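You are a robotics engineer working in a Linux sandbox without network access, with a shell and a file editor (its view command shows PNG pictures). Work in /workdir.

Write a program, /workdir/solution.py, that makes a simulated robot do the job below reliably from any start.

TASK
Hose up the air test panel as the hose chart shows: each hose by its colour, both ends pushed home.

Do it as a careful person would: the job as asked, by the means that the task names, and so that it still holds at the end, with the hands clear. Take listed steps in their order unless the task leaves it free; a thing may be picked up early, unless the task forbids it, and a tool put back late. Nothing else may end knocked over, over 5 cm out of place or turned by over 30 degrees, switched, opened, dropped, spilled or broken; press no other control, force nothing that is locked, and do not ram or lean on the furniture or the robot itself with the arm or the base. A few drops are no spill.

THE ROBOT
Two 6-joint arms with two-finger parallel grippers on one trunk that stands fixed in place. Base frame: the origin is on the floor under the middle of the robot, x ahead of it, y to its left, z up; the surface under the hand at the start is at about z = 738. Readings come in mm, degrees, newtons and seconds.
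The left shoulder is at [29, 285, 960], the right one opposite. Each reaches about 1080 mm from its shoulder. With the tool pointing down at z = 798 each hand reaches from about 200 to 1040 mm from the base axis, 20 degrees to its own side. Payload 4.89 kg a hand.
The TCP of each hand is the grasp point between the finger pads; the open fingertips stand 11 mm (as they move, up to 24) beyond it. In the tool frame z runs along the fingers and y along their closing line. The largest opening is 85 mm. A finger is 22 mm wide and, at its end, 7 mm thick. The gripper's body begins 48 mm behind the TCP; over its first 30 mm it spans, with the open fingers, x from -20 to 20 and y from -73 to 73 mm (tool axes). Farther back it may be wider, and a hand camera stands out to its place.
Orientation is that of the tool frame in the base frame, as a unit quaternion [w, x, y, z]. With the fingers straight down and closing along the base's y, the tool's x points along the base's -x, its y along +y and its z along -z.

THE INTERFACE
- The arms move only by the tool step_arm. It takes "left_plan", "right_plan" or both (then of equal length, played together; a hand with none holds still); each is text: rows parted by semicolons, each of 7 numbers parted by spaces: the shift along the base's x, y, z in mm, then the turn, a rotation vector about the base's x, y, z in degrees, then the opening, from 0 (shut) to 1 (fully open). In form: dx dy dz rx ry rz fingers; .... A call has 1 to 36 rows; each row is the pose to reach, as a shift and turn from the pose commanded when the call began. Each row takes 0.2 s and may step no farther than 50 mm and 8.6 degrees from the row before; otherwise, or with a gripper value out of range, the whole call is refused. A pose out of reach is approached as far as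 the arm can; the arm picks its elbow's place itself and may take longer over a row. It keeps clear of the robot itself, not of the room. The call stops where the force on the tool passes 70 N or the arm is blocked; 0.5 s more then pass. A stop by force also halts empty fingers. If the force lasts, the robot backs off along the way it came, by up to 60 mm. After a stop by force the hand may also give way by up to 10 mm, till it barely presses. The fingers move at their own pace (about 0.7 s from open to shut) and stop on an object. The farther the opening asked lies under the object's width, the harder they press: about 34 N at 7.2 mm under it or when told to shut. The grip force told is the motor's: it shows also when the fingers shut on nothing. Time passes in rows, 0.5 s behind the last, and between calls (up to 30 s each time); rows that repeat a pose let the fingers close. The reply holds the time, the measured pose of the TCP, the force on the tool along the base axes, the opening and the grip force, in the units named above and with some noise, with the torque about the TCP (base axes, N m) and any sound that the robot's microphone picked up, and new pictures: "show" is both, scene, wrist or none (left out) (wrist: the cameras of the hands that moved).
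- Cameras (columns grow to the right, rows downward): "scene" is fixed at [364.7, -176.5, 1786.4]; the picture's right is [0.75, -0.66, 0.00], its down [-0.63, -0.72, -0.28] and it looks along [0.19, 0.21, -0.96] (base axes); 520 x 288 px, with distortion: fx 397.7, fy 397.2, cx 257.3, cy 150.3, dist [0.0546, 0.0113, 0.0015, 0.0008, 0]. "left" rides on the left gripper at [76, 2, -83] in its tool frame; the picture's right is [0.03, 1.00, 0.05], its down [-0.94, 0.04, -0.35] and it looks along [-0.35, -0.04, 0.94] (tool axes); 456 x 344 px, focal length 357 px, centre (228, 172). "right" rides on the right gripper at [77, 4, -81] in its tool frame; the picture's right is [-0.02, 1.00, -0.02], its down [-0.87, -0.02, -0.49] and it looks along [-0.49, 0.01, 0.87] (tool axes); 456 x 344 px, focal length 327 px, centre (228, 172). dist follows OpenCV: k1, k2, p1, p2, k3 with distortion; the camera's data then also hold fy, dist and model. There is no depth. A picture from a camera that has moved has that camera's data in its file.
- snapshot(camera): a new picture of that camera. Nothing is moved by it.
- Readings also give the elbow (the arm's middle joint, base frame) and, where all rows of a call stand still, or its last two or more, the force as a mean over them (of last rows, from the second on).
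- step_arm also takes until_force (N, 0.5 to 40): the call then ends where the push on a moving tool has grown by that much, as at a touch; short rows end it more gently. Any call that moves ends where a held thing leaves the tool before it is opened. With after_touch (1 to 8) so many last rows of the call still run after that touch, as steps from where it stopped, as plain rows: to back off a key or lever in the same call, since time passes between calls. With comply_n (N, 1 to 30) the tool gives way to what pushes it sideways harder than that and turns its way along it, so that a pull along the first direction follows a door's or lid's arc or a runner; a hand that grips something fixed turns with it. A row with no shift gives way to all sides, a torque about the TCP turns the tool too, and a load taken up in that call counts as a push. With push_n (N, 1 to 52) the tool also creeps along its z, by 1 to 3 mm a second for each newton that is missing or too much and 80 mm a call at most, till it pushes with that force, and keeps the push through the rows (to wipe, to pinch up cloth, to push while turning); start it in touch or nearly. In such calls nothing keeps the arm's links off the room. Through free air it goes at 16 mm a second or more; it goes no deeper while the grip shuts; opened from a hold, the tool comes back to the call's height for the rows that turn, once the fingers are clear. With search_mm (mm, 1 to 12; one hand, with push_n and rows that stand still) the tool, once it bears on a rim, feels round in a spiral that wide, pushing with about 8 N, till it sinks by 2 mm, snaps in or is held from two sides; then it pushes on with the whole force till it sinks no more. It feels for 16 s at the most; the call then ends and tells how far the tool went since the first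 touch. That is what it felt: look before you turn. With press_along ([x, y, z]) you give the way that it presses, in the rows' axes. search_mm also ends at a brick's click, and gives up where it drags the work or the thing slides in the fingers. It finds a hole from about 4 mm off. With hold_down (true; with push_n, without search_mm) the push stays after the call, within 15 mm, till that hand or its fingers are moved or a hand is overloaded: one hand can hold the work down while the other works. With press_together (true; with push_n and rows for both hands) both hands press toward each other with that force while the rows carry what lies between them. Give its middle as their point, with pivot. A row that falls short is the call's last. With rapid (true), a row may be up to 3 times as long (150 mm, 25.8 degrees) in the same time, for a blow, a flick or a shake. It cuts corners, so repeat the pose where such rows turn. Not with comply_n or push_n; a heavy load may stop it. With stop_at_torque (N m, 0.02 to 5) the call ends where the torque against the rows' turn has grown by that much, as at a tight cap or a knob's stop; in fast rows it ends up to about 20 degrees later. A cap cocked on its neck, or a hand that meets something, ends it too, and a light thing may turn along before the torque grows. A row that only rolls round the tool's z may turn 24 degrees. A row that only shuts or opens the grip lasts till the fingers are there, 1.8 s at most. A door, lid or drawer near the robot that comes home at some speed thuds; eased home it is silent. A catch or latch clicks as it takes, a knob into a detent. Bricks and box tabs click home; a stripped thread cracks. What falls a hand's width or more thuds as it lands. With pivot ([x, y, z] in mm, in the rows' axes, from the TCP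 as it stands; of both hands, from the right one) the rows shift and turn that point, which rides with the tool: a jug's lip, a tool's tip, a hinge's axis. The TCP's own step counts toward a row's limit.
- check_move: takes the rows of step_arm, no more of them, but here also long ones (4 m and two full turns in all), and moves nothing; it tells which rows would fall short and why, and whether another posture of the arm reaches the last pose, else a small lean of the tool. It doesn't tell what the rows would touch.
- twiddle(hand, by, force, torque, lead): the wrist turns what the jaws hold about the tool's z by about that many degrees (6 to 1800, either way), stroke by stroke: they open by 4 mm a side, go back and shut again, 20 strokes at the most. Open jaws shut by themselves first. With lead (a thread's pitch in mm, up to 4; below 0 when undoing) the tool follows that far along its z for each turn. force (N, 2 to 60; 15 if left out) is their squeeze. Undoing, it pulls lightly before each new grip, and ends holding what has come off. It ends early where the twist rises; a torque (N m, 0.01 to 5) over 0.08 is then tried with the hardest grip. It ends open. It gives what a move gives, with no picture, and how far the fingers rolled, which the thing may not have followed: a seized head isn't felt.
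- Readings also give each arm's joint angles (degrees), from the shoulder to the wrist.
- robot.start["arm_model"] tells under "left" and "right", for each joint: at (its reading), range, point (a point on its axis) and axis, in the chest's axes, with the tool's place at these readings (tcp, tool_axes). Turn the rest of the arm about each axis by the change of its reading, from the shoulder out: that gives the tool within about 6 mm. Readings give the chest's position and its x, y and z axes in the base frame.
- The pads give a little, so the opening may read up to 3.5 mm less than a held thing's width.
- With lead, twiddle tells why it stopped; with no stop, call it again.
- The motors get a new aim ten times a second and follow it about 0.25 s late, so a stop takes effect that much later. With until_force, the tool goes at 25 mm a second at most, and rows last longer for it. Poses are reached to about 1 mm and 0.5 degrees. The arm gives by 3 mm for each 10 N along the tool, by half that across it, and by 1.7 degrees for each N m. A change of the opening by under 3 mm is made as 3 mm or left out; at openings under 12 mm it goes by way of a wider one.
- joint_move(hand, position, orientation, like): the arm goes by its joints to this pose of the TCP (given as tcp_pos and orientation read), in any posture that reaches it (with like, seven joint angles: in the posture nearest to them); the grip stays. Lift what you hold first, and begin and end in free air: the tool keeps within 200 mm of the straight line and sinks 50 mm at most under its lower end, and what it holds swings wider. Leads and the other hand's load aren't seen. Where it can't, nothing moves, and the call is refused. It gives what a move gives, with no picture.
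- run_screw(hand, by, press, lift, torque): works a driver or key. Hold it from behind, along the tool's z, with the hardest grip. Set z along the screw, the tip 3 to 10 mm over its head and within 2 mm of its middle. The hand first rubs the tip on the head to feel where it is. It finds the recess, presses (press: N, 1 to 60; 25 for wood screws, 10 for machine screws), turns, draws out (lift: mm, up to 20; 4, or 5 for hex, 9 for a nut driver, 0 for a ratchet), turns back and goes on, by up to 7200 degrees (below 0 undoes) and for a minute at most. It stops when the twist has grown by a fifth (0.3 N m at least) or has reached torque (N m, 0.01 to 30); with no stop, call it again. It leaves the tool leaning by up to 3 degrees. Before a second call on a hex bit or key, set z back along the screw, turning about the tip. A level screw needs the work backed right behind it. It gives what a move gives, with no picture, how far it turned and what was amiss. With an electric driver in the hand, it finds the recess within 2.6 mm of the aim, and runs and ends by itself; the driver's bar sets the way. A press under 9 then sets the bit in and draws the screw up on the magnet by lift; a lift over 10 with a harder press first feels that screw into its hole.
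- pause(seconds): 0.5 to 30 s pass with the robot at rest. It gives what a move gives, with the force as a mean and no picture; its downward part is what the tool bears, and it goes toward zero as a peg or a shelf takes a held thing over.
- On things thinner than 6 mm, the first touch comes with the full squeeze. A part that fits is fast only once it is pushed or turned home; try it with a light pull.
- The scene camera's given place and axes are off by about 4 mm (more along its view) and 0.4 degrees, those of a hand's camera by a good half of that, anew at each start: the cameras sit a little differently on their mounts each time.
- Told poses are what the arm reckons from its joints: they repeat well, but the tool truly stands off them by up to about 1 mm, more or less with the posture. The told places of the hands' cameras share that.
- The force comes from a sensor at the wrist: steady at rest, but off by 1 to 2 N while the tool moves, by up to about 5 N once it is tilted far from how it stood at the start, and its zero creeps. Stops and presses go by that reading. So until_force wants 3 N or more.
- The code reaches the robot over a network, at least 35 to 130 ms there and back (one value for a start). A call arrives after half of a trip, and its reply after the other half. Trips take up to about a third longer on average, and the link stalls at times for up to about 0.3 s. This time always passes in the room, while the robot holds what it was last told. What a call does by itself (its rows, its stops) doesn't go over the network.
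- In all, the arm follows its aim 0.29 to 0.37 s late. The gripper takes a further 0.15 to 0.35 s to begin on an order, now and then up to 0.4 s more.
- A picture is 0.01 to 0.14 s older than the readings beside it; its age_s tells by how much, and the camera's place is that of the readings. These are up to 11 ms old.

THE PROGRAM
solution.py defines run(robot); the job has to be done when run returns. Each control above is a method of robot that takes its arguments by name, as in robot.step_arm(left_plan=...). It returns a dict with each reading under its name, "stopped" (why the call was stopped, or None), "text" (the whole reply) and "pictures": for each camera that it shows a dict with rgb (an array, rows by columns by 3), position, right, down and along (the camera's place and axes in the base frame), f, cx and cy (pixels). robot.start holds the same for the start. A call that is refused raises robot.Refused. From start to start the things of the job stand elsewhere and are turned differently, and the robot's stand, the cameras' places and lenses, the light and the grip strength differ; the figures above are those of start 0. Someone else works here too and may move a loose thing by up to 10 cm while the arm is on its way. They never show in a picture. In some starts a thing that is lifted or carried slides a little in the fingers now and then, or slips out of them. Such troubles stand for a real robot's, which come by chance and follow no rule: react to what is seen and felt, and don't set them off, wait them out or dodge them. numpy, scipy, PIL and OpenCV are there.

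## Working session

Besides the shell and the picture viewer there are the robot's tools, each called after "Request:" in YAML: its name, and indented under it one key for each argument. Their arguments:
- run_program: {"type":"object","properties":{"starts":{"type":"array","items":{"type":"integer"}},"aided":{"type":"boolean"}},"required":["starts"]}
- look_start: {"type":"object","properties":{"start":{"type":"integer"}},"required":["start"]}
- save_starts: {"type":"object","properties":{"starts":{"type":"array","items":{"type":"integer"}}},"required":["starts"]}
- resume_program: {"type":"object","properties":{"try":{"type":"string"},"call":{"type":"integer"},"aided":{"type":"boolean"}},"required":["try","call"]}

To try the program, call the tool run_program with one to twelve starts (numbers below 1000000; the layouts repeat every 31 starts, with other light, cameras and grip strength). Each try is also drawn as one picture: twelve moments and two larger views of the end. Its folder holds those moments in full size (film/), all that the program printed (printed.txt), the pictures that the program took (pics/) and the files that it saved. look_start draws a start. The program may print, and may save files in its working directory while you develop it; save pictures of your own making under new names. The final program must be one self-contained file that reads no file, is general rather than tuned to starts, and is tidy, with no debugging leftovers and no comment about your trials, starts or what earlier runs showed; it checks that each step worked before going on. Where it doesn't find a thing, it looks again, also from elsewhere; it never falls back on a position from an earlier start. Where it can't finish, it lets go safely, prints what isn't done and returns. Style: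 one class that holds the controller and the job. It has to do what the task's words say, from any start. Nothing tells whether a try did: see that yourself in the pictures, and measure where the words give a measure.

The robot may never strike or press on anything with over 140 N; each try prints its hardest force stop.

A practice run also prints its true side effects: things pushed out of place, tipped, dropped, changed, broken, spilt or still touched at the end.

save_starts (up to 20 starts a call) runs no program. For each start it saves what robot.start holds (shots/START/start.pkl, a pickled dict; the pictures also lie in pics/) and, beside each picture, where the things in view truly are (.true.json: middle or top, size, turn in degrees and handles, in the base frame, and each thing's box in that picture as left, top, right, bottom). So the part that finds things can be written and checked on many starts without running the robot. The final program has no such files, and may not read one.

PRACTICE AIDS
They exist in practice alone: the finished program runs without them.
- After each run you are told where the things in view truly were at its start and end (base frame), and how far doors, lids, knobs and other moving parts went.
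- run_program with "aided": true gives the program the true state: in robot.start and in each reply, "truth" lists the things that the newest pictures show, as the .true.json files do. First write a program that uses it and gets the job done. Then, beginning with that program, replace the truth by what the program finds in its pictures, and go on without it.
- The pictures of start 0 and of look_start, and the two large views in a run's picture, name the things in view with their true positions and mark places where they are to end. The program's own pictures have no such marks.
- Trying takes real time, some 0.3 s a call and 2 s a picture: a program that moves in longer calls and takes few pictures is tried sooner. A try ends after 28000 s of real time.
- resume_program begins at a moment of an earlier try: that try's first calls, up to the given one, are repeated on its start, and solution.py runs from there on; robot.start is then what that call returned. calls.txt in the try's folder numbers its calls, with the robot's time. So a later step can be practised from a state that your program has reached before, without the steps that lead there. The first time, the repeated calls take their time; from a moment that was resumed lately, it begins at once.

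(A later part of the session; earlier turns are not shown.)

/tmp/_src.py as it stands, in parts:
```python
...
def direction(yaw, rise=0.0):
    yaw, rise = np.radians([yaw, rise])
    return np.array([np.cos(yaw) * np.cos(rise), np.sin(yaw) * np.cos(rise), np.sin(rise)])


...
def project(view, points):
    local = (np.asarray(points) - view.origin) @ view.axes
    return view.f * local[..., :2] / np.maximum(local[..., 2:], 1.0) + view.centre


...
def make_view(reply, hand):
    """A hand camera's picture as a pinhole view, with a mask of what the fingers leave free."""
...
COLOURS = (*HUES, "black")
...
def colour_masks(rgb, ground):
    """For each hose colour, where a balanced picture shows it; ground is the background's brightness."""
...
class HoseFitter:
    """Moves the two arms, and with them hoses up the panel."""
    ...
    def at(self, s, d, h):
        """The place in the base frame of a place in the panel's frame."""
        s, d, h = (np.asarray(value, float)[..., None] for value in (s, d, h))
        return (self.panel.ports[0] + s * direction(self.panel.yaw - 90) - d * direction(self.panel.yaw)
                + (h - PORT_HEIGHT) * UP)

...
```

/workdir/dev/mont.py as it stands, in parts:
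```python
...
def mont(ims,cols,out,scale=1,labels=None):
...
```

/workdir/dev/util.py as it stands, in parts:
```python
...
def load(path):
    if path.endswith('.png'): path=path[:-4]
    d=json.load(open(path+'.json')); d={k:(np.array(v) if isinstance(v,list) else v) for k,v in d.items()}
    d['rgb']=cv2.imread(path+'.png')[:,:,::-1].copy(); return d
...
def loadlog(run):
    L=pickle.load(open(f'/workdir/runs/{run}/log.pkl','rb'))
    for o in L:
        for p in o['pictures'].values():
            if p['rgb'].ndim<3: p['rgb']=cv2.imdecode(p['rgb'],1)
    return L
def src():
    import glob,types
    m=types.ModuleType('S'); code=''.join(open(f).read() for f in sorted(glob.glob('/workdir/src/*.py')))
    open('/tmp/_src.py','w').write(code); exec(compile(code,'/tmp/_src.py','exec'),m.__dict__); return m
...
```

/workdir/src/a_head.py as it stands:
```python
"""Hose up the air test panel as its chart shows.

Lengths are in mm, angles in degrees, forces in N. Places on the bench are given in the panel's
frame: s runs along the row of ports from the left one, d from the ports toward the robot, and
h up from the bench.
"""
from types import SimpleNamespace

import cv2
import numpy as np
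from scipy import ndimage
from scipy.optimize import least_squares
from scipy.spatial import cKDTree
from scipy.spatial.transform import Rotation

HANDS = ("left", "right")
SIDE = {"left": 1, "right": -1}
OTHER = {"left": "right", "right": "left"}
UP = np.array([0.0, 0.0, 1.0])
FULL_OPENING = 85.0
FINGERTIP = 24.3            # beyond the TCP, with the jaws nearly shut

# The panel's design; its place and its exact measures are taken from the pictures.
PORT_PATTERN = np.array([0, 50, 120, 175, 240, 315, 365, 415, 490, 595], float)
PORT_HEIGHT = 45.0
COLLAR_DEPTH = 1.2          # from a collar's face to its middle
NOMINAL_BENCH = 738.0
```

```bash
cd /workdir && cat src/m_motion.py dev/hooks.py dev/build.sh dev/util.py dev/run_collect.py dev/t5.py dev/mont.py
```

```text
# ---------------------------------------------------------------------------- the job

class HoseFitter:
    """Moves the two arms, and with them hoses up the panel."""

    def __init__(self, robot):
        self.robot = robot
        self.reply = robot.start
        self.aim = {hand: pose_of(robot.start, hand) for hand in HANDS}
        self.opening = dict.fromkeys(HANDS, FULL_OPENING)
        self.mount = {hand: np.zeros(6) for hand in HANDS}
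        self.eye = {}
        for hand in HANDS:
            view, (tcp, turn) = make_view(robot.start, hand), self.aim[hand]
            ahead = turn.inv().apply(view.axes[:, 2])
            self.eye[hand] = (turn.inv().apply(view.origin - tcp), np.degrees(np.arctan2(-ahead[0], ahead[2])))
        self.panel = None

    # ------------------------------------------------------------------------ moving

    def play(self, targets, step=40.0, settle=1, show="none", **options):
        """Move each hand of targets in a straight line to its (place, turn)."""
        ways = {hand: np.r_[place - self.aim[hand][0], (turn * self.aim[hand][1].inv()).as_rotvec(degrees=True)]
                for hand, (place, turn) in targets.items()}
        count = max(int(max(np.linalg.norm(way[:3]) / step, np.linalg.norm(way[3:]) / 8.0)) + 1
                    for way in ways.values())
        count = min(count, 36 - settle)
        shares = np.minimum(np.arange(1, count + settle + 1) / count, 1)
        plans = {hand + "_plan": ";".join(
            " ".join(f"{value:.3f}" for value in (*share * way, self.opening[hand] / FULL_OPENING))
            for share in shares) for hand, way in ways.items()}
        self.reply = self.robot.step_arm(show=show, **plans, **options)
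        reached = not self.reply["stopped"]
        for hand, target in targets.items():
            place, turn = pose_of(self.reply, hand)
            slack = 2.5 + 0.5 * np.linalg.norm(self.reply[hand + "_force"])
            if np.linalg.norm(place - target[0]) > slack or (turn * target[1].inv()).magnitude() > 0.1:
                reached = False
        for hand, target in targets.items():
            self.aim[hand] = target if reached else pose_of(self.reply, hand)
        return reached

    def move(self, hand, place=None, turn=None, **options):
        place = self.aim[hand][0] if place is None else np.asarray(place, float)
        return self.play({hand: (place, self.aim[hand][1] if turn is None else turn)}, **options)

    def spare_reach(self, hand, place, turn):
        """How much farther the arm could stretch with its tool at this pose."""
        model = self.robot.start["arm_model"][hand]
        base, shoulder, _, elbow, wrist, knuckle, flange = np.array(model["point"])
        hinge, spindle = np.array(model["axis"])[[1, 5]]
        flange = knuckle + spindle * ((flange - knuckle) @ spindle)
        links = [np.linalg.norm(np.cross(b - a, hinge)) for a, b in ((shoulder, elbow), (elbow, wrist))]
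        fingers = turn.apply(UP)
        point = (place - np.array(self.robot.start["chest position"]) - base
                 - np.linalg.norm(model["tcp"] - flange) * fingers)
        sideways = np.clip((flange - base) @ hinge / np.hypot(*point[:2]), -1, 1)
        hinge = direction(np.degrees(np.arctan2(point[1], point[0]) - np.arcsin(sideways)) + 90)
        point = point - np.linalg.norm(flange - knuckle) * unit(np.cross(fingers, hinge))
        return sum(links) - np.linalg.norm(np.cross(point, hinge))

    def rest_pose(self, hand):
        return np.array([430.0, SIDE[hand] * 520.0, 1080.0]), attitude(0, 0)

    def at(self, s, d, h):
        """The place in the base frame of a place in the panel's frame."""
        s, d, h = (np.asarray(value, float)[..., None] for value in (s, d, h))
        return (self.panel.ports[0] + s * direction(self.panel.yaw - 90) - d * direction(self.panel.yaw)
                + (h - PORT_HEIGHT) * UP)

    # ------------------------------------------------------------------------ looking

    def viewpoint(self, hand, target, distance, slant, yaw):
        """The pose whose camera looks at target from that distance, slanted from straight down."""
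        offset, lean = self.eye[hand]
        turn = attitude(yaw, slant - lean)
        return target - distance * direction(yaw, slant - 90) - turn.apply(offset), turn

    def look(self, targets):
        self.play(targets, settle=2, show="wrist")
        views = []
        for hand in targets:
            reply = self.reply
            if hand not in reply["pictures"]:
                reply = {**reply, "pictures": self.robot.snapshot(camera=hand)["pictures"]}
            views.append(remounted(make_view(reply, hand), self.mount[hand]))
        return views

    def find_panel(self):
        """Find the row of blue collars roughly, from high up."""
        z = NOMINAL_BENCH + PORT_HEIGHT
        for x, y, slant in ((850, 170, 47), (930, 210, 52), (760, 200, 42), (900, 150, 45)):
            views = self.look({hand: self.viewpoint(hand, np.array([x, SIDE[hand] * y, z]), 500, slant, 0)
                               for hand in HANDS})
            row = match_port_row(np.vstack([blue_dots(view, z) for view in views]))
            if row is not None:
                origin, step = row
                self.panel = SimpleNamespace(
                    ports=np.r_[origin, z] + np.outer(PORT_PATTERN, np.r_[step, 0]),
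                    yaw=np.degrees(np.arctan2(step[1], step[0])) + 90, spacing=PORT_PATTERN * np.linalg.norm(step))
                if self.measure_panel():
                    return True
        return False

    def measure_panel(self):
        """Look at the collars closely from many sides; fix the ports and the cameras' mounts by them."""
        views = []
        middle = self.panel.spacing[-1] / 2
        for hand in HANDS:
            self.play({OTHER[hand]: self.rest_pose(OTHER[hand])})
            for out, distance, slant, swing in ((230, 210, 42, 25), (230, 210, 66, -25), (130, 200, 50, -40),
                                                (90, 210, 66, 25), (30, 220, 42, 0), (-50, 230, 66, -20),
                                                (-150, 240, 58, -25)):
                target = self.at(middle - SIDE[hand] * out, 0, PORT_HEIGHT + 20)
                pose = self.viewpoint(hand, target, distance, slant, self.panel.yaw + SIDE[hand] * swing)
                if self.spare_reach(hand, *pose) > 15:
                    views += self.look({hand: pose})
        fit = self.panel
        for reach in (20, 8):
            sightings = []
            for view in views:
                found = {k: find_collar(view, port, direction(fit.yaw - 90), reach) for k, port in enumerate(fit.ports)}
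                ports = [k for k in found if found[k] is not None]
                if ports:
                    sightings.append((view, ports, np.array([found[k] for k in ports])))
            if len({k for _, ports, _ in sightings for k in ports}) < (len(PORT_PATTERN) if reach < 10 else 5):
                return False
            fit = adjust_panel(sightings, fit.ports[0], fit.yaw, fit.spacing)
        if fit.error > 1.5:
            return False
        self.panel, self.mount = fit, fit.mount
        return True


# ------------------------------------------------------------------ DEV HOOKS
import pickle, time as _time, traceback
np.set_printoptions(precision=2, suppress=True, linewidth=200)
_LOGF = []
def dbg(*a):
    if not _LOGF: _LOGF.append(open('dbg.txt', 'w'))
    print(*a, file=_LOGF[0], flush=True)
class Rec:
    def __init__(s, r): s.r = r; s.start = r.start; s.Refused = r.Refused; s.log = [r.start]
    def __getattr__(s, n):
        def f(**k):
            o = getattr(s.r, n)(**k); o = dict(o); o['call'] = (n, k); s.log.append(o); return o
        return f
    def save(s):
        out = []
        for o in s.log:
            o = dict(o); o['pictures'] = {c: {**p, 'rgb': cv2.imencode('.png', p['rgb'])[1]} for c, p in o.get('pictures', {}).items()}; out.append(o)
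        pickle.dump(out, open('log.pkl', 'wb'))
#!/bin/bash
cd /workdir; cat src/*.py dev/hooks.py $1 > solution.py; python3 -c "import ast;ast.parse(open('/workdir/solution.py').read())"
import json,cv2,numpy as np,pickle
def load(path):
    if path.endswith('.png'): path=path[:-4]
    d=json.load(open(path+'.json')); d={k:(np.array(v) if isinstance(v,list) else v) for k,v in d.items()}
    d['rgb']=cv2.imread(path+'.png')[:,:,::-1].copy(); return d
def ray(c,u,v):
    d=c['right']*(u-c['cx'])/c['f']+c['down']*(v-c['cy'])/c['f']+c['along']; return d/np.linalg.norm(d)
def tri(obs):
    A=np.zeros((3,3));b=np.zeros(3)
    for c,u,v in obs:
        d=ray(c,u,v);M=np.eye(3)-np.outer(d,d);A+=M;b+=M@c['position']
    p=np.linalg.solve(A,b)
    return p,[round(float(np.linalg.norm(np.cross(p-c['position'],ray(c,u,v)))),2) for c,u,v in obs]
def onz(c,u,v,z):
    d=ray(c,u,v);return c['position']+d*(z-c['position'][2])/d[2]
def loadlog(run):
    L=pickle.load(open(f'/workdir/runs/{run}/log.pkl','rb'))
    for o in L:
        for p in o['pictures'].values():
            if p['rgb'].ndim<3: p['rgb']=cv2.imdecode(p['rgb'],1)
    return L
def src():
    import glob,types
    m=types.ModuleType('S'); code=''.join(open(f).read() for f in sorted(glob.glob('/workdir/src/*.py')))
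    open('/tmp/_src.py','w').write(code); exec(compile(code,'/tmp/_src.py','exec'),m.__dict__); return m
np.set_printoptions(precision=2,suppress=True,linewidth=200)
def run(robot):
    r=Rec(robot); J=HoseFitter(r)
    try:
        ok=J.find_panel(); P=J.panel
        dbg(ok,P.ports[0],P.yaw,P.spacing,P.mount,P.offset,P.error); pickle.dump(vars(P),open('panel.pkl','wb'))
        J.play({'right':J.rest_pose('right')})
        J.look({'left':J.viewpoint('left',J.at(295,-220,210),400,68,P.yaw)})
        J.play({'left':J.rest_pose('left')})
        J.look({'right':J.viewpoint('right',J.at(295,-220,210),400,68,P.yaw)})
        J.play({'right':J.rest_pose('right')})
        for d,sl in ((50,30),(280,10)):
            T={h:J.viewpoint(h,J.at(275-SIDE[h]*210,d,0),430,sl,P.yaw) for h in HANDS}
            dbg('reach',[J.spare_reach(h,*T[h]) for h in HANDS]); J.look(T)
        plugs={tuple(t['centre']):t for o in r.log for t in o.get('truth',[]) if 'plug' in t['name']}
        J.play({h:J.rest_pose(h) for h in HANDS})
        for h in HANDS:
            for t in plugs.values():
                c=np.array(t['centre'])
                if (c[1]>0)!=(h=='left'): continue
                yaw=(t['yaw']+90+180)%360-180
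                if abs(yaw)>130: yaw=yaw-180*np.sign(yaw)
                R=attitude(yaw,15); J.opening[h]=24
                for side in (-35,35):
                    p=c+R.apply([0,side,-20])+75*UP+12*direction(yaw)
                    if J.spare_reach(h,p,R)<10 or abs(yaw-P.yaw)>60: continue
                    if side<0: J.move(h,p+80*UP,R)
                    J.look({h:(p,R)})
                    if side>0: J.move(h,p+80*UP,R)
            J.play({h:J.rest_pose(h)})
    except Exception: dbg(traceback.format_exc())
    r.save()
from util import *
from mont import mont
S=src()
COL={'red':(0,0,255),'yellow':(0,255,255),'green':(0,200,0),'blue':(255,0,0),'black':(0,0,0)}
ims=[]
for i in [1,2,4,6,9,11]:
    L=loadlog(f'009_start{i}'); P=pickle.load(open(f'../runs/009_start{i}/panel.pkl','rb'))
    J=S.HoseFitter(S.SimpleNamespace(start=L[0])); J.panel=S.SimpleNamespace(**P)
    two=[k for k,o in enumerate(L) if len(o['pictures'])==2]
    D,Sg=np.mgrid[-10:490,-220:740]; W=J.at(Sg,D,6)
    best=np.zeros(D.shape); M=np.zeros(D.shape+(3,),'f4')
    for k in two[1:3]:
        for h in S.HANDS:
            v=S.remounted(S.make_view(L[k],h),P['mount'][h]); px=S.project(v,W)
            im=S.sample(v.rgb,px); ok=S.sample(v.free,px)>0.999
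            mat=ok&(Sg>-40)&(Sg<620)&(D>10)
            im=S.balanced(im,mat); im*=128/np.median(im[mat])
            q=ok/np.linalg.norm(W-v.origin,axis=-1)
            M[q>best]=im[q>best]; best=np.maximum(best,q)
    g=cv2.medianBlur(np.where(best>0,M.max(2),128).clip(0,255).astype('u1'),61).astype('f4')
    ms=S.colour_masks(cv2.GaussianBlur(M,(0,0),0.7),g)
    o=np.full(M.shape,200,'u1')
    for c,m in ms.items(): o[m&(best>0)]=COL[c]
    ims+=[M.clip(0,255).astype('u1')[:,:,::-1],o]
mont(ims,4,'a.png',0.5); mont([i[:260] for i in ims],2,'b.png',1)
import sys,cv2,numpy as np
def mont(ims,cols,out,scale=1,labels=None):
    ims=[cv2.resize(i,None,fx=scale,fy=scale,interpolation=cv2.INTER_CUBIC if scale>1 else cv2.INTER_AREA) if scale!=1 else i.copy() for i in ims]
    h=max(i.shape[0] for i in ims); w=max(i.shape[1] for i in ims)
    rows=(len(ims)+cols-1)//cols
    M=np.zeros((rows*h,cols*w,3),np.uint8)
    for k,i in enumerate(ims):
        r,c=divmod(k,cols); M[r*h:r*h+i.shape[0],c*w:c*w+i.shape[1]]=i
        if labels:
            cv2.putText(M,str(labels[k]),(c*w+3,r*h+14),0,0.5,(0,0,0),3); cv2.putText(M,str(labels[k]),(c*w+3,r*h+14),0,0.5,(0,255,255),1)
    cv2.imwrite(out,M)
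if __name__=='__main__':
    out,cols,scale=sys.argv[1],int(sys.argv[2]),float(sys.argv[3])
    fs=sys.argv[4:]
    mont([cv2.imread(f) for f in fs],cols,out,scale,[f.split('/')[-1][:-4] for f in fs])
```

View /workdir/dev/a.png

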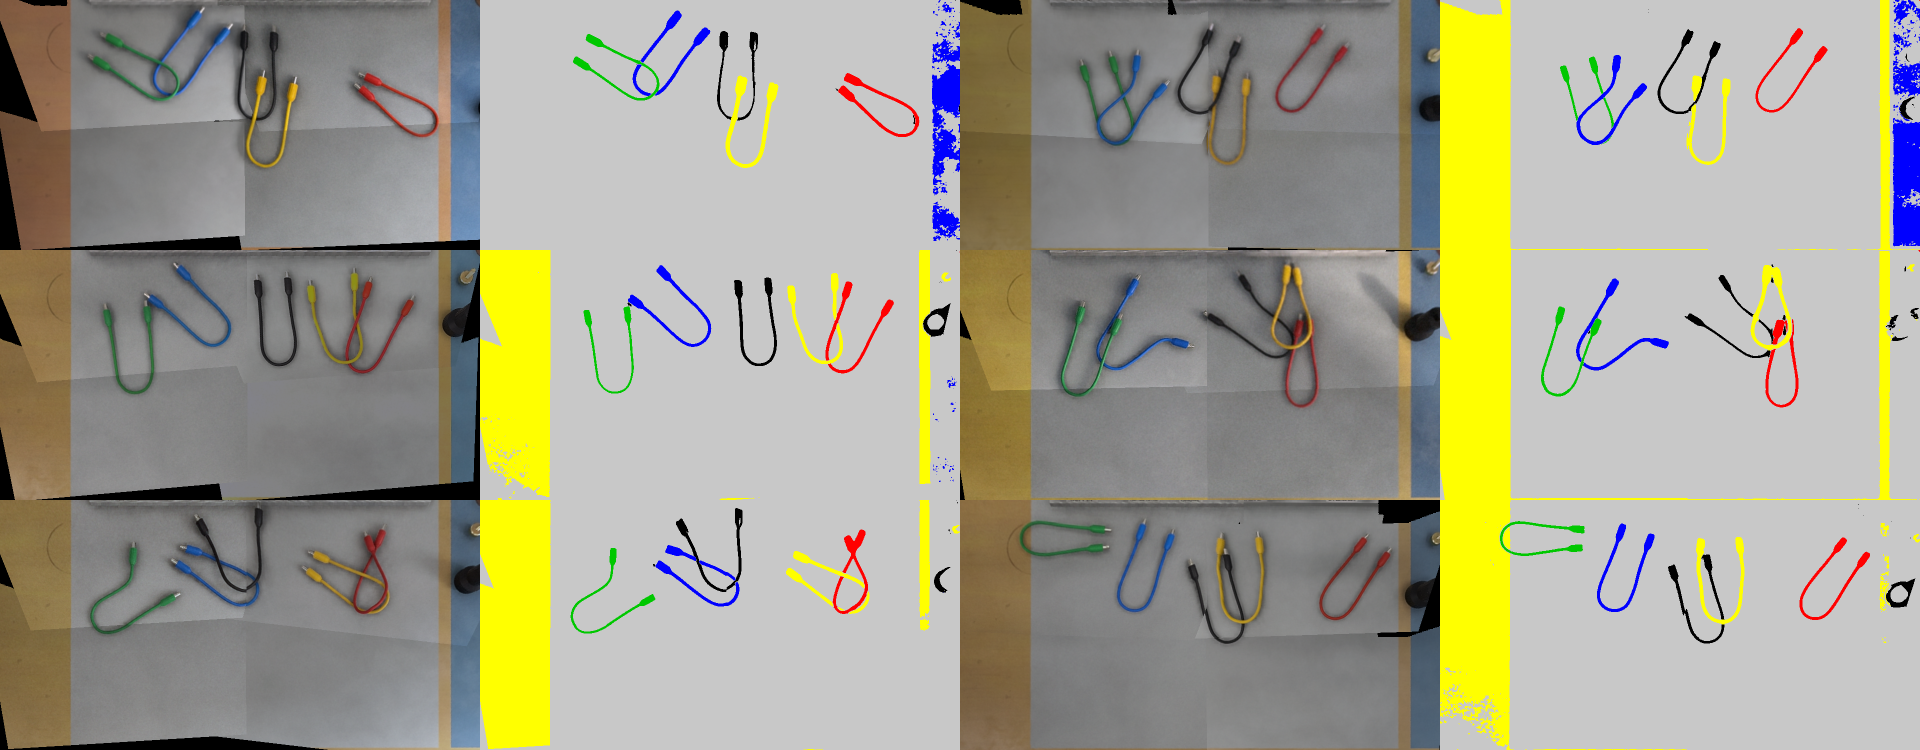

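```bash
cd /workdir && ls runs/005_start0 runs/005_start0/film runs/008_start0 runs/008_start0/film runs/009_start1; python3 - <<'E'
import sys; sys.path.insert(0,'dev')
from util import *
L=loadlog('009_start1')
for t in L[0]['truth']: print(t)
E
```

```text
runs/005_start0:
calls.txt
film
film.png
log.pkl
pics
printed.txt
solution.py

runs/005_start0/film:
00_0s.png
01_6s.png
02_13s.png
03_26s.png
04_33s.png
05_39s.png
06_44s.png
07_51s.png
08_57s.png
09_71s.png
10_77s.png
11_79s.png

runs/008_start0:
calls.txt
film
film.png
log.pkl
pics
printed.txt
solution.py

runs/008_start0/film:
00_13s.png
01_25s.png
02_31s.png
03_43s.png
04_54s.png
05_66s.png
06_71s.png
07_88s.png
08_102s.png
09_126s.png
10_134s.png
11_146s.png

runs/009_start1:
calls.txt
dbg.txt
film
film.png
log.pkl
panel.pkl
pics
printed.txt
solution.py
{'name': 'green air hose', 'centre': [664.0, 209.0, 740.0], 'corners': [[622.0, 165.0, 740.0], [658.0, 149.0, 743.0], [720.0, 266.0, 741.0], [671.0, 288.0, 740.0]], 'top_z': 743.0}
{'name': 'green hose plug', 'centre': [682.0, 308.0, 740.0], 'size': [15.0, 15.0, 50.0], 'yaw': -27.0, 'tilt': 90, 'foot_top_z': [732.0, 748.0]}
{'name': 'green hose plug', 'centre': [729.0, 287.0, 740.0], 'size': [15.0, 15.0, 50.0], 'yaw': -23.0, 'tilt': 88, 'foot_top_z': [731.0, 749.0]}
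{'name': 'blue air hose', 'centre': [689.0, 147.0, 736.0], 'corners': [[631.0, 156.0, 735.0], [740.0, 79.0, 740.0], [767.0, 137.0, 740.0], [654.0, 195.0, 735.0]], 'top_z': 740.0}
{'name': 'blue hose plug', 'centre': [786.0, 124.0, 740.0], 'size': [15.0, 15.0, 50.0], 'yaw': -123.0, 'tilt': 90, 'foot_top_z': [732.0, 748.0]}
{'name': 'blue hose plug', 'centre': [759.0, 66.0, 740.0], 'size': [15.0, 15.0, 50.0], 'yaw': -124.0, 'tilt': 90, 'foot_top_z': [732.0, 748.0]}
{'name': 'black air hose', 'centre': [661.0, -11.0, 736.0], 'corners': [[605.0, -34.0, 735.0], [737.0, -38.0, 740.0], [735.0, 22.0, 740.0], [603.0, 6.0, 735.0]], 'top_z': 740.0}
{'name': 'black hose plug', 'centre': [757.0, 24.0, 740.0], 'size': [15.0, 15.0, 50.0], 'yaw': -87.0, 'tilt': 90, 'foot_top_z': [732.0, 748.0]}
{'name': 'black hose plug', 'centre': [760.0, -36.0, 740.0], 'size': [15.0, 15.0, 50.0], 'yaw': -87.0, 'tilt': 90, 'foot_top_z': [732.0, 748.0]}
{'name': 'yellow air hose', 'centre': [569.0, -40.0, 739.0], 'corners': [[510.0, -54.0, 736.0], [641.0, -80.0, 740.0], [648.0, -18.0, 742.0], [521.0, -10.0, 740.0]], 'top_z': 742.0}
{'name': 'yellow hose plug', 'centre': [670.0, -20.0, 741.0], 'size': [15.0, 15.0, 50.0], 'yaw': -95.0, 'tilt': 87, 'foot_top_z': [731.0, 750.0]}
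{'name': 'yellow hose plug', 'centre': [663.0, -83.0, 740.0], 'size': [15.0, 15.0, 50.0], 'yaw': -98.0, 'tilt': 90, 'foot_top_z': [732.0, 748.0]}
{'name': 'red air hose', 'centre': [639.0, -316.0, 736.0], 'corners': [[596.0, -359.0, 735.0], [633.0, -375.0, 735.0], [690.0, -255.0, 740.0], [657.0, -243.0, 740.0]], 'top_z': 740.0}
{'name': 'red hose plug', 'centre': [670.0, -225.0, 740.0], 'size': [15.0, 15.0, 50.0], 'yaw': -36.0, 'tilt': 90, 'foot_top_z': [732.0, 748.0]}
{'name': 'red hose plug', 'centre': [698.0, -234.0, 740.0], 'size': [15.0, 15.0, 50.0], 'yaw': -21.0, 'tilt': 90, 'foot_top_z': [732.0, 748.0]}
```

View /workdir/runs/005_start0/film.png

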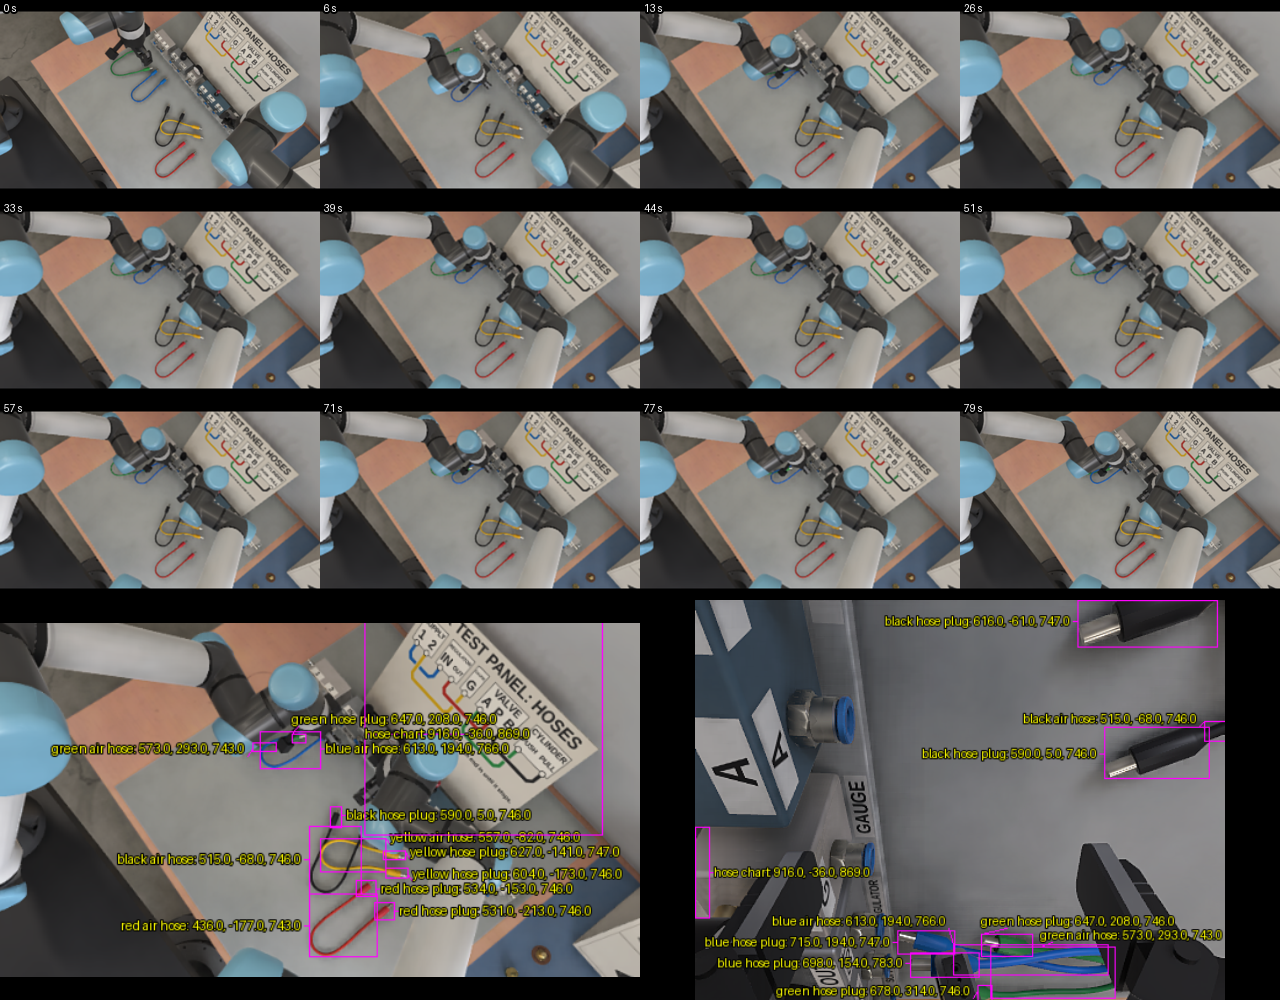

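```bash
cd /workdir/dev && cat > t6.py <<'E'
from util import *
from mont import mont
ims=[]
for i in [1,2,4,6,9,11]:
    L=loadlog(f'009_start{i}')
    two=[k for k,o in enumerate(L) if len(o['pictures'])==2]; k=two[1]
    ims+=[L[k-4]['pictures']['left']['rgb'][::-1,::-1,::-1],L[k-2]['pictures']['right']['rgb'][::-1,::-1,::-1]]
    P=pickle.load(open(f'../runs/009_start{i}/panel.pkl','rb'))
    for t in L[k-4]['truth']:
        if 'chart' in t['name']:
            c=np.array(t['centre'])-P['ports'][0]; y=np.radians(P['yaw'])
            print(i,t, 's',c[0]*np.sin(y)-c[1]*np.cos(y),'d',-(c[0]*np.cos(y)+c[1]*np.sin(y)),P['yaw'])
mont(ims,4,'a.png',1)
E
python3 t6.py
```

```text
1 {'name': 'hose chart', 'centre': [1012.0, 65.0, 868.0], 'size': [431.0, 198.0, 273.0], 'yaw': -84.0, 'tilt': 0, 'foot_top_z': [732.0, 1005.0]} s 249.79066660846365 d -193.28716745334808 5.0372687705238155
2 {'name': 'hose chart', 'centre': [1085.0, 7.0, 868.0], 'size': [391.0, 179.0, 247.0], 'yaw': -86.0, 'tilt': 0, 'foot_top_z': [745.0, 992.0]} s 294.6432310126493 d -191.80149721210856 4.274070192826333
4 {'name': 'hose chart', 'centre': [925.0, 35.0, 874.0], 'size': [454.0, 208.0, 287.0], 'yaw': -85.0, 'tilt': 0, 'foot_top_z': [730.0, 1017.0]} s 295.6123720135056 d -192.51142209300392 4.636834544480244
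6 {'name': 'hose chart', 'centre': [966.0, 109.0, 884.0], 'size': [431.0, 198.0, 272.0], 'yaw': -86.0, 'tilt': 0, 'foot_top_z': [748.0, 1020.0]} s 282.36674260484347 d -191.25456643918952 2.3269717898840248
9 {'name': 'hose chart', 'centre': [1042.0, -77.0, 875.0], 'size': [447.0, 205.0, 283.0], 'yaw': -86.0, 'tilt': 0, 'foot_top_z': [734.0, 1016.0]} s 384.98053741166984 d -189.10135157122696 3.7004810545429834
```

View /workdir/dev/a.png

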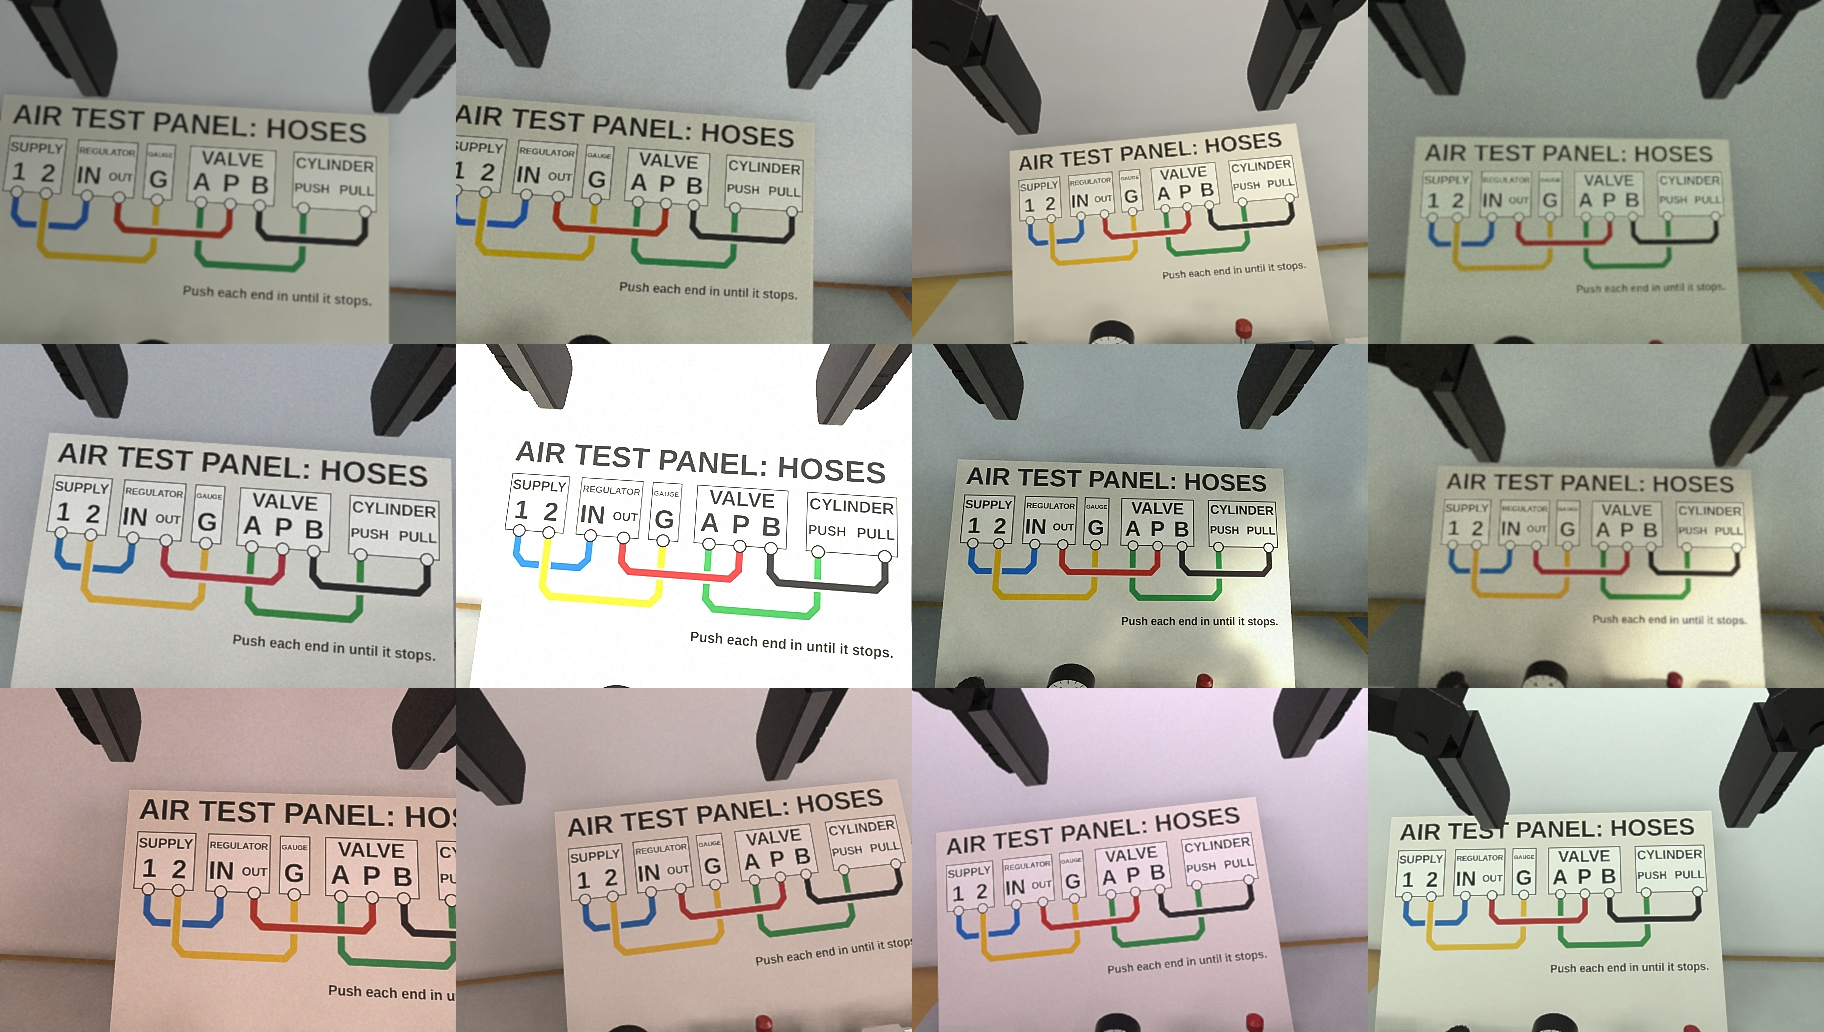

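```bash
cd /workdir && sed -i 's/^from types import SimpleNamespace/from collections import Counter\nfrom types import SimpleNamespace/' src/a_head.py && cat > src/e_chart.py <<'E'


def chart_colours(view, middle, across):
    """The colour of the chart's line under each port, or None; the ports run along across."""
    rgb = cv2.GaussianBlur(view.rgb, (0, 0), 0.8)
    paper = cv2.morphologyEx(cv2.GaussianBlur(rgb, (0, 0), 1.0), cv2.MORPH_CLOSE, np.ones((21, 21)))
    masks = colour_masks(rgb / (paper + 1), 1.0)
    labels = np.select([masks[colour] for colour in COLOURS], np.arange(len(COLOURS)) + 1).astype(np.uint8)
    rightward = project(view, middle + across) - project(view, middle)
    count, votes = len(PORT_PATTERN), Counter()
    for angle in np.degrees(np.arctan2(rightward[1], rightward[0])) + np.arange(-20, 21):
        turn = cv2.getRotationMatrix2D(tuple(view.centre), angle, 1)
        for row in cv2.warpAffine(labels, turn, labels.shape[::-1], flags=cv2.INTER_NEAREST):
            cuts = np.flatnonzero(np.diff(row)) + 1
            strokes = [((a + b) / 2, COLOURS[row[a] - 1]) for a, b in zip(cuts, cuts[1:]) if row[a] and 1 < b - a < 15]
            for first in range(len(strokes) - count + 1):
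                places, colours = zip(*strokes[first:first + count])
                shares = (np.array(places) - places[0]) / (places[-1] - places[0])
                if set(Counter(colours).values()) == {2} and abs(shares - PORT_PATTERN / PORT_PATTERN[-1]).max() < 0.07:
                    votes[colours] += 1
    for colours, score in votes.most_common(1):
        if score >= max(5, 0.8 * sum(votes.values())):
            return colours
    return None
E
cd dev && cat > t6.py <<'E'
from util import *
from mont import mont
import time
S=src()
ims=[]
for i in [1,2,4,6,9,11]:
    L=loadlog(f'009_start{i}')
    two=[k for k,o in enumerate(L) if len(o['pictures'])==2]; k=two[1]
    P=pickle.load(open(f'../runs/009_start{i}/panel.pkl','rb'))
    J=S.HoseFitter(S.SimpleNamespace(start=L[0])); J.panel=S.SimpleNamespace(**P)
    for kk,h in((k-4,'left'),(k-2,'right')):
        t=time.time(); print(i,h,S.chart_colours(S.make_view(L[kk],h),J.at(295,-200,170),S.direction(P['yaw']-90)),round(time.time()-t,2))
    n=0
    for o in L[two[2]+1:]:
        for h,p in o['pictures'].items():
            n+=1
            if n%4==1 and len(ims)<16: ims.append(p['rgb'][:,:,::-1])
mont(ims,4,'a.png',1)
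E
python3 t6.py
```

```text
1 left ('blue', 'yellow', 'blue', 'red', 'yellow', 'green', 'red', 'black', 'green', 'black') 0.13
1 right ('blue', 'yellow', 'blue', 'red', 'yellow', 'green', 'red', 'black', 'green', 'black') 0.13
2 left ('blue', 'yellow', 'blue', 'red', 'yellow', 'green', 'red', 'black', 'green', 'black') 0.11
2 right ('blue', 'yellow', 'blue', 'red', 'yellow', 'green', 'red', 'black', 'green', 'black') 0.1
4 left ('blue', 'yellow', 'blue', 'red', 'yellow', 'green', 'red', 'black', 'green', 'black') 0.13
4 right ('blue', 'yellow', 'blue', 'red', 'yellow', 'green', 'red', 'black', 'green', 'black') 0.14
6 left ('blue', 'yellow', 'blue', 'red', 'yellow', 'green', 'red', 'black', 'green', 'black') 0.13
6 right ('blue', 'yellow', 'blue', 'red', 'yellow', 'green', 'red', 'black', 'green', 'black') 0.11
9 left None 0.12
9 right ('blue', 'yellow', 'blue', 'red', 'yellow', 'green', 'red', 'black', 'green', 'black') 0.12
11 left ('blue', 'yellow', 'blue', 'red', 'yellow', 'green', 'red', 'black', 'green', 'black') 0.11
11 right ('blue', 'yellow', 'blue', 'red', 'yellow', 'green', 'red', 'black', 'green', 'black') 0.12
```

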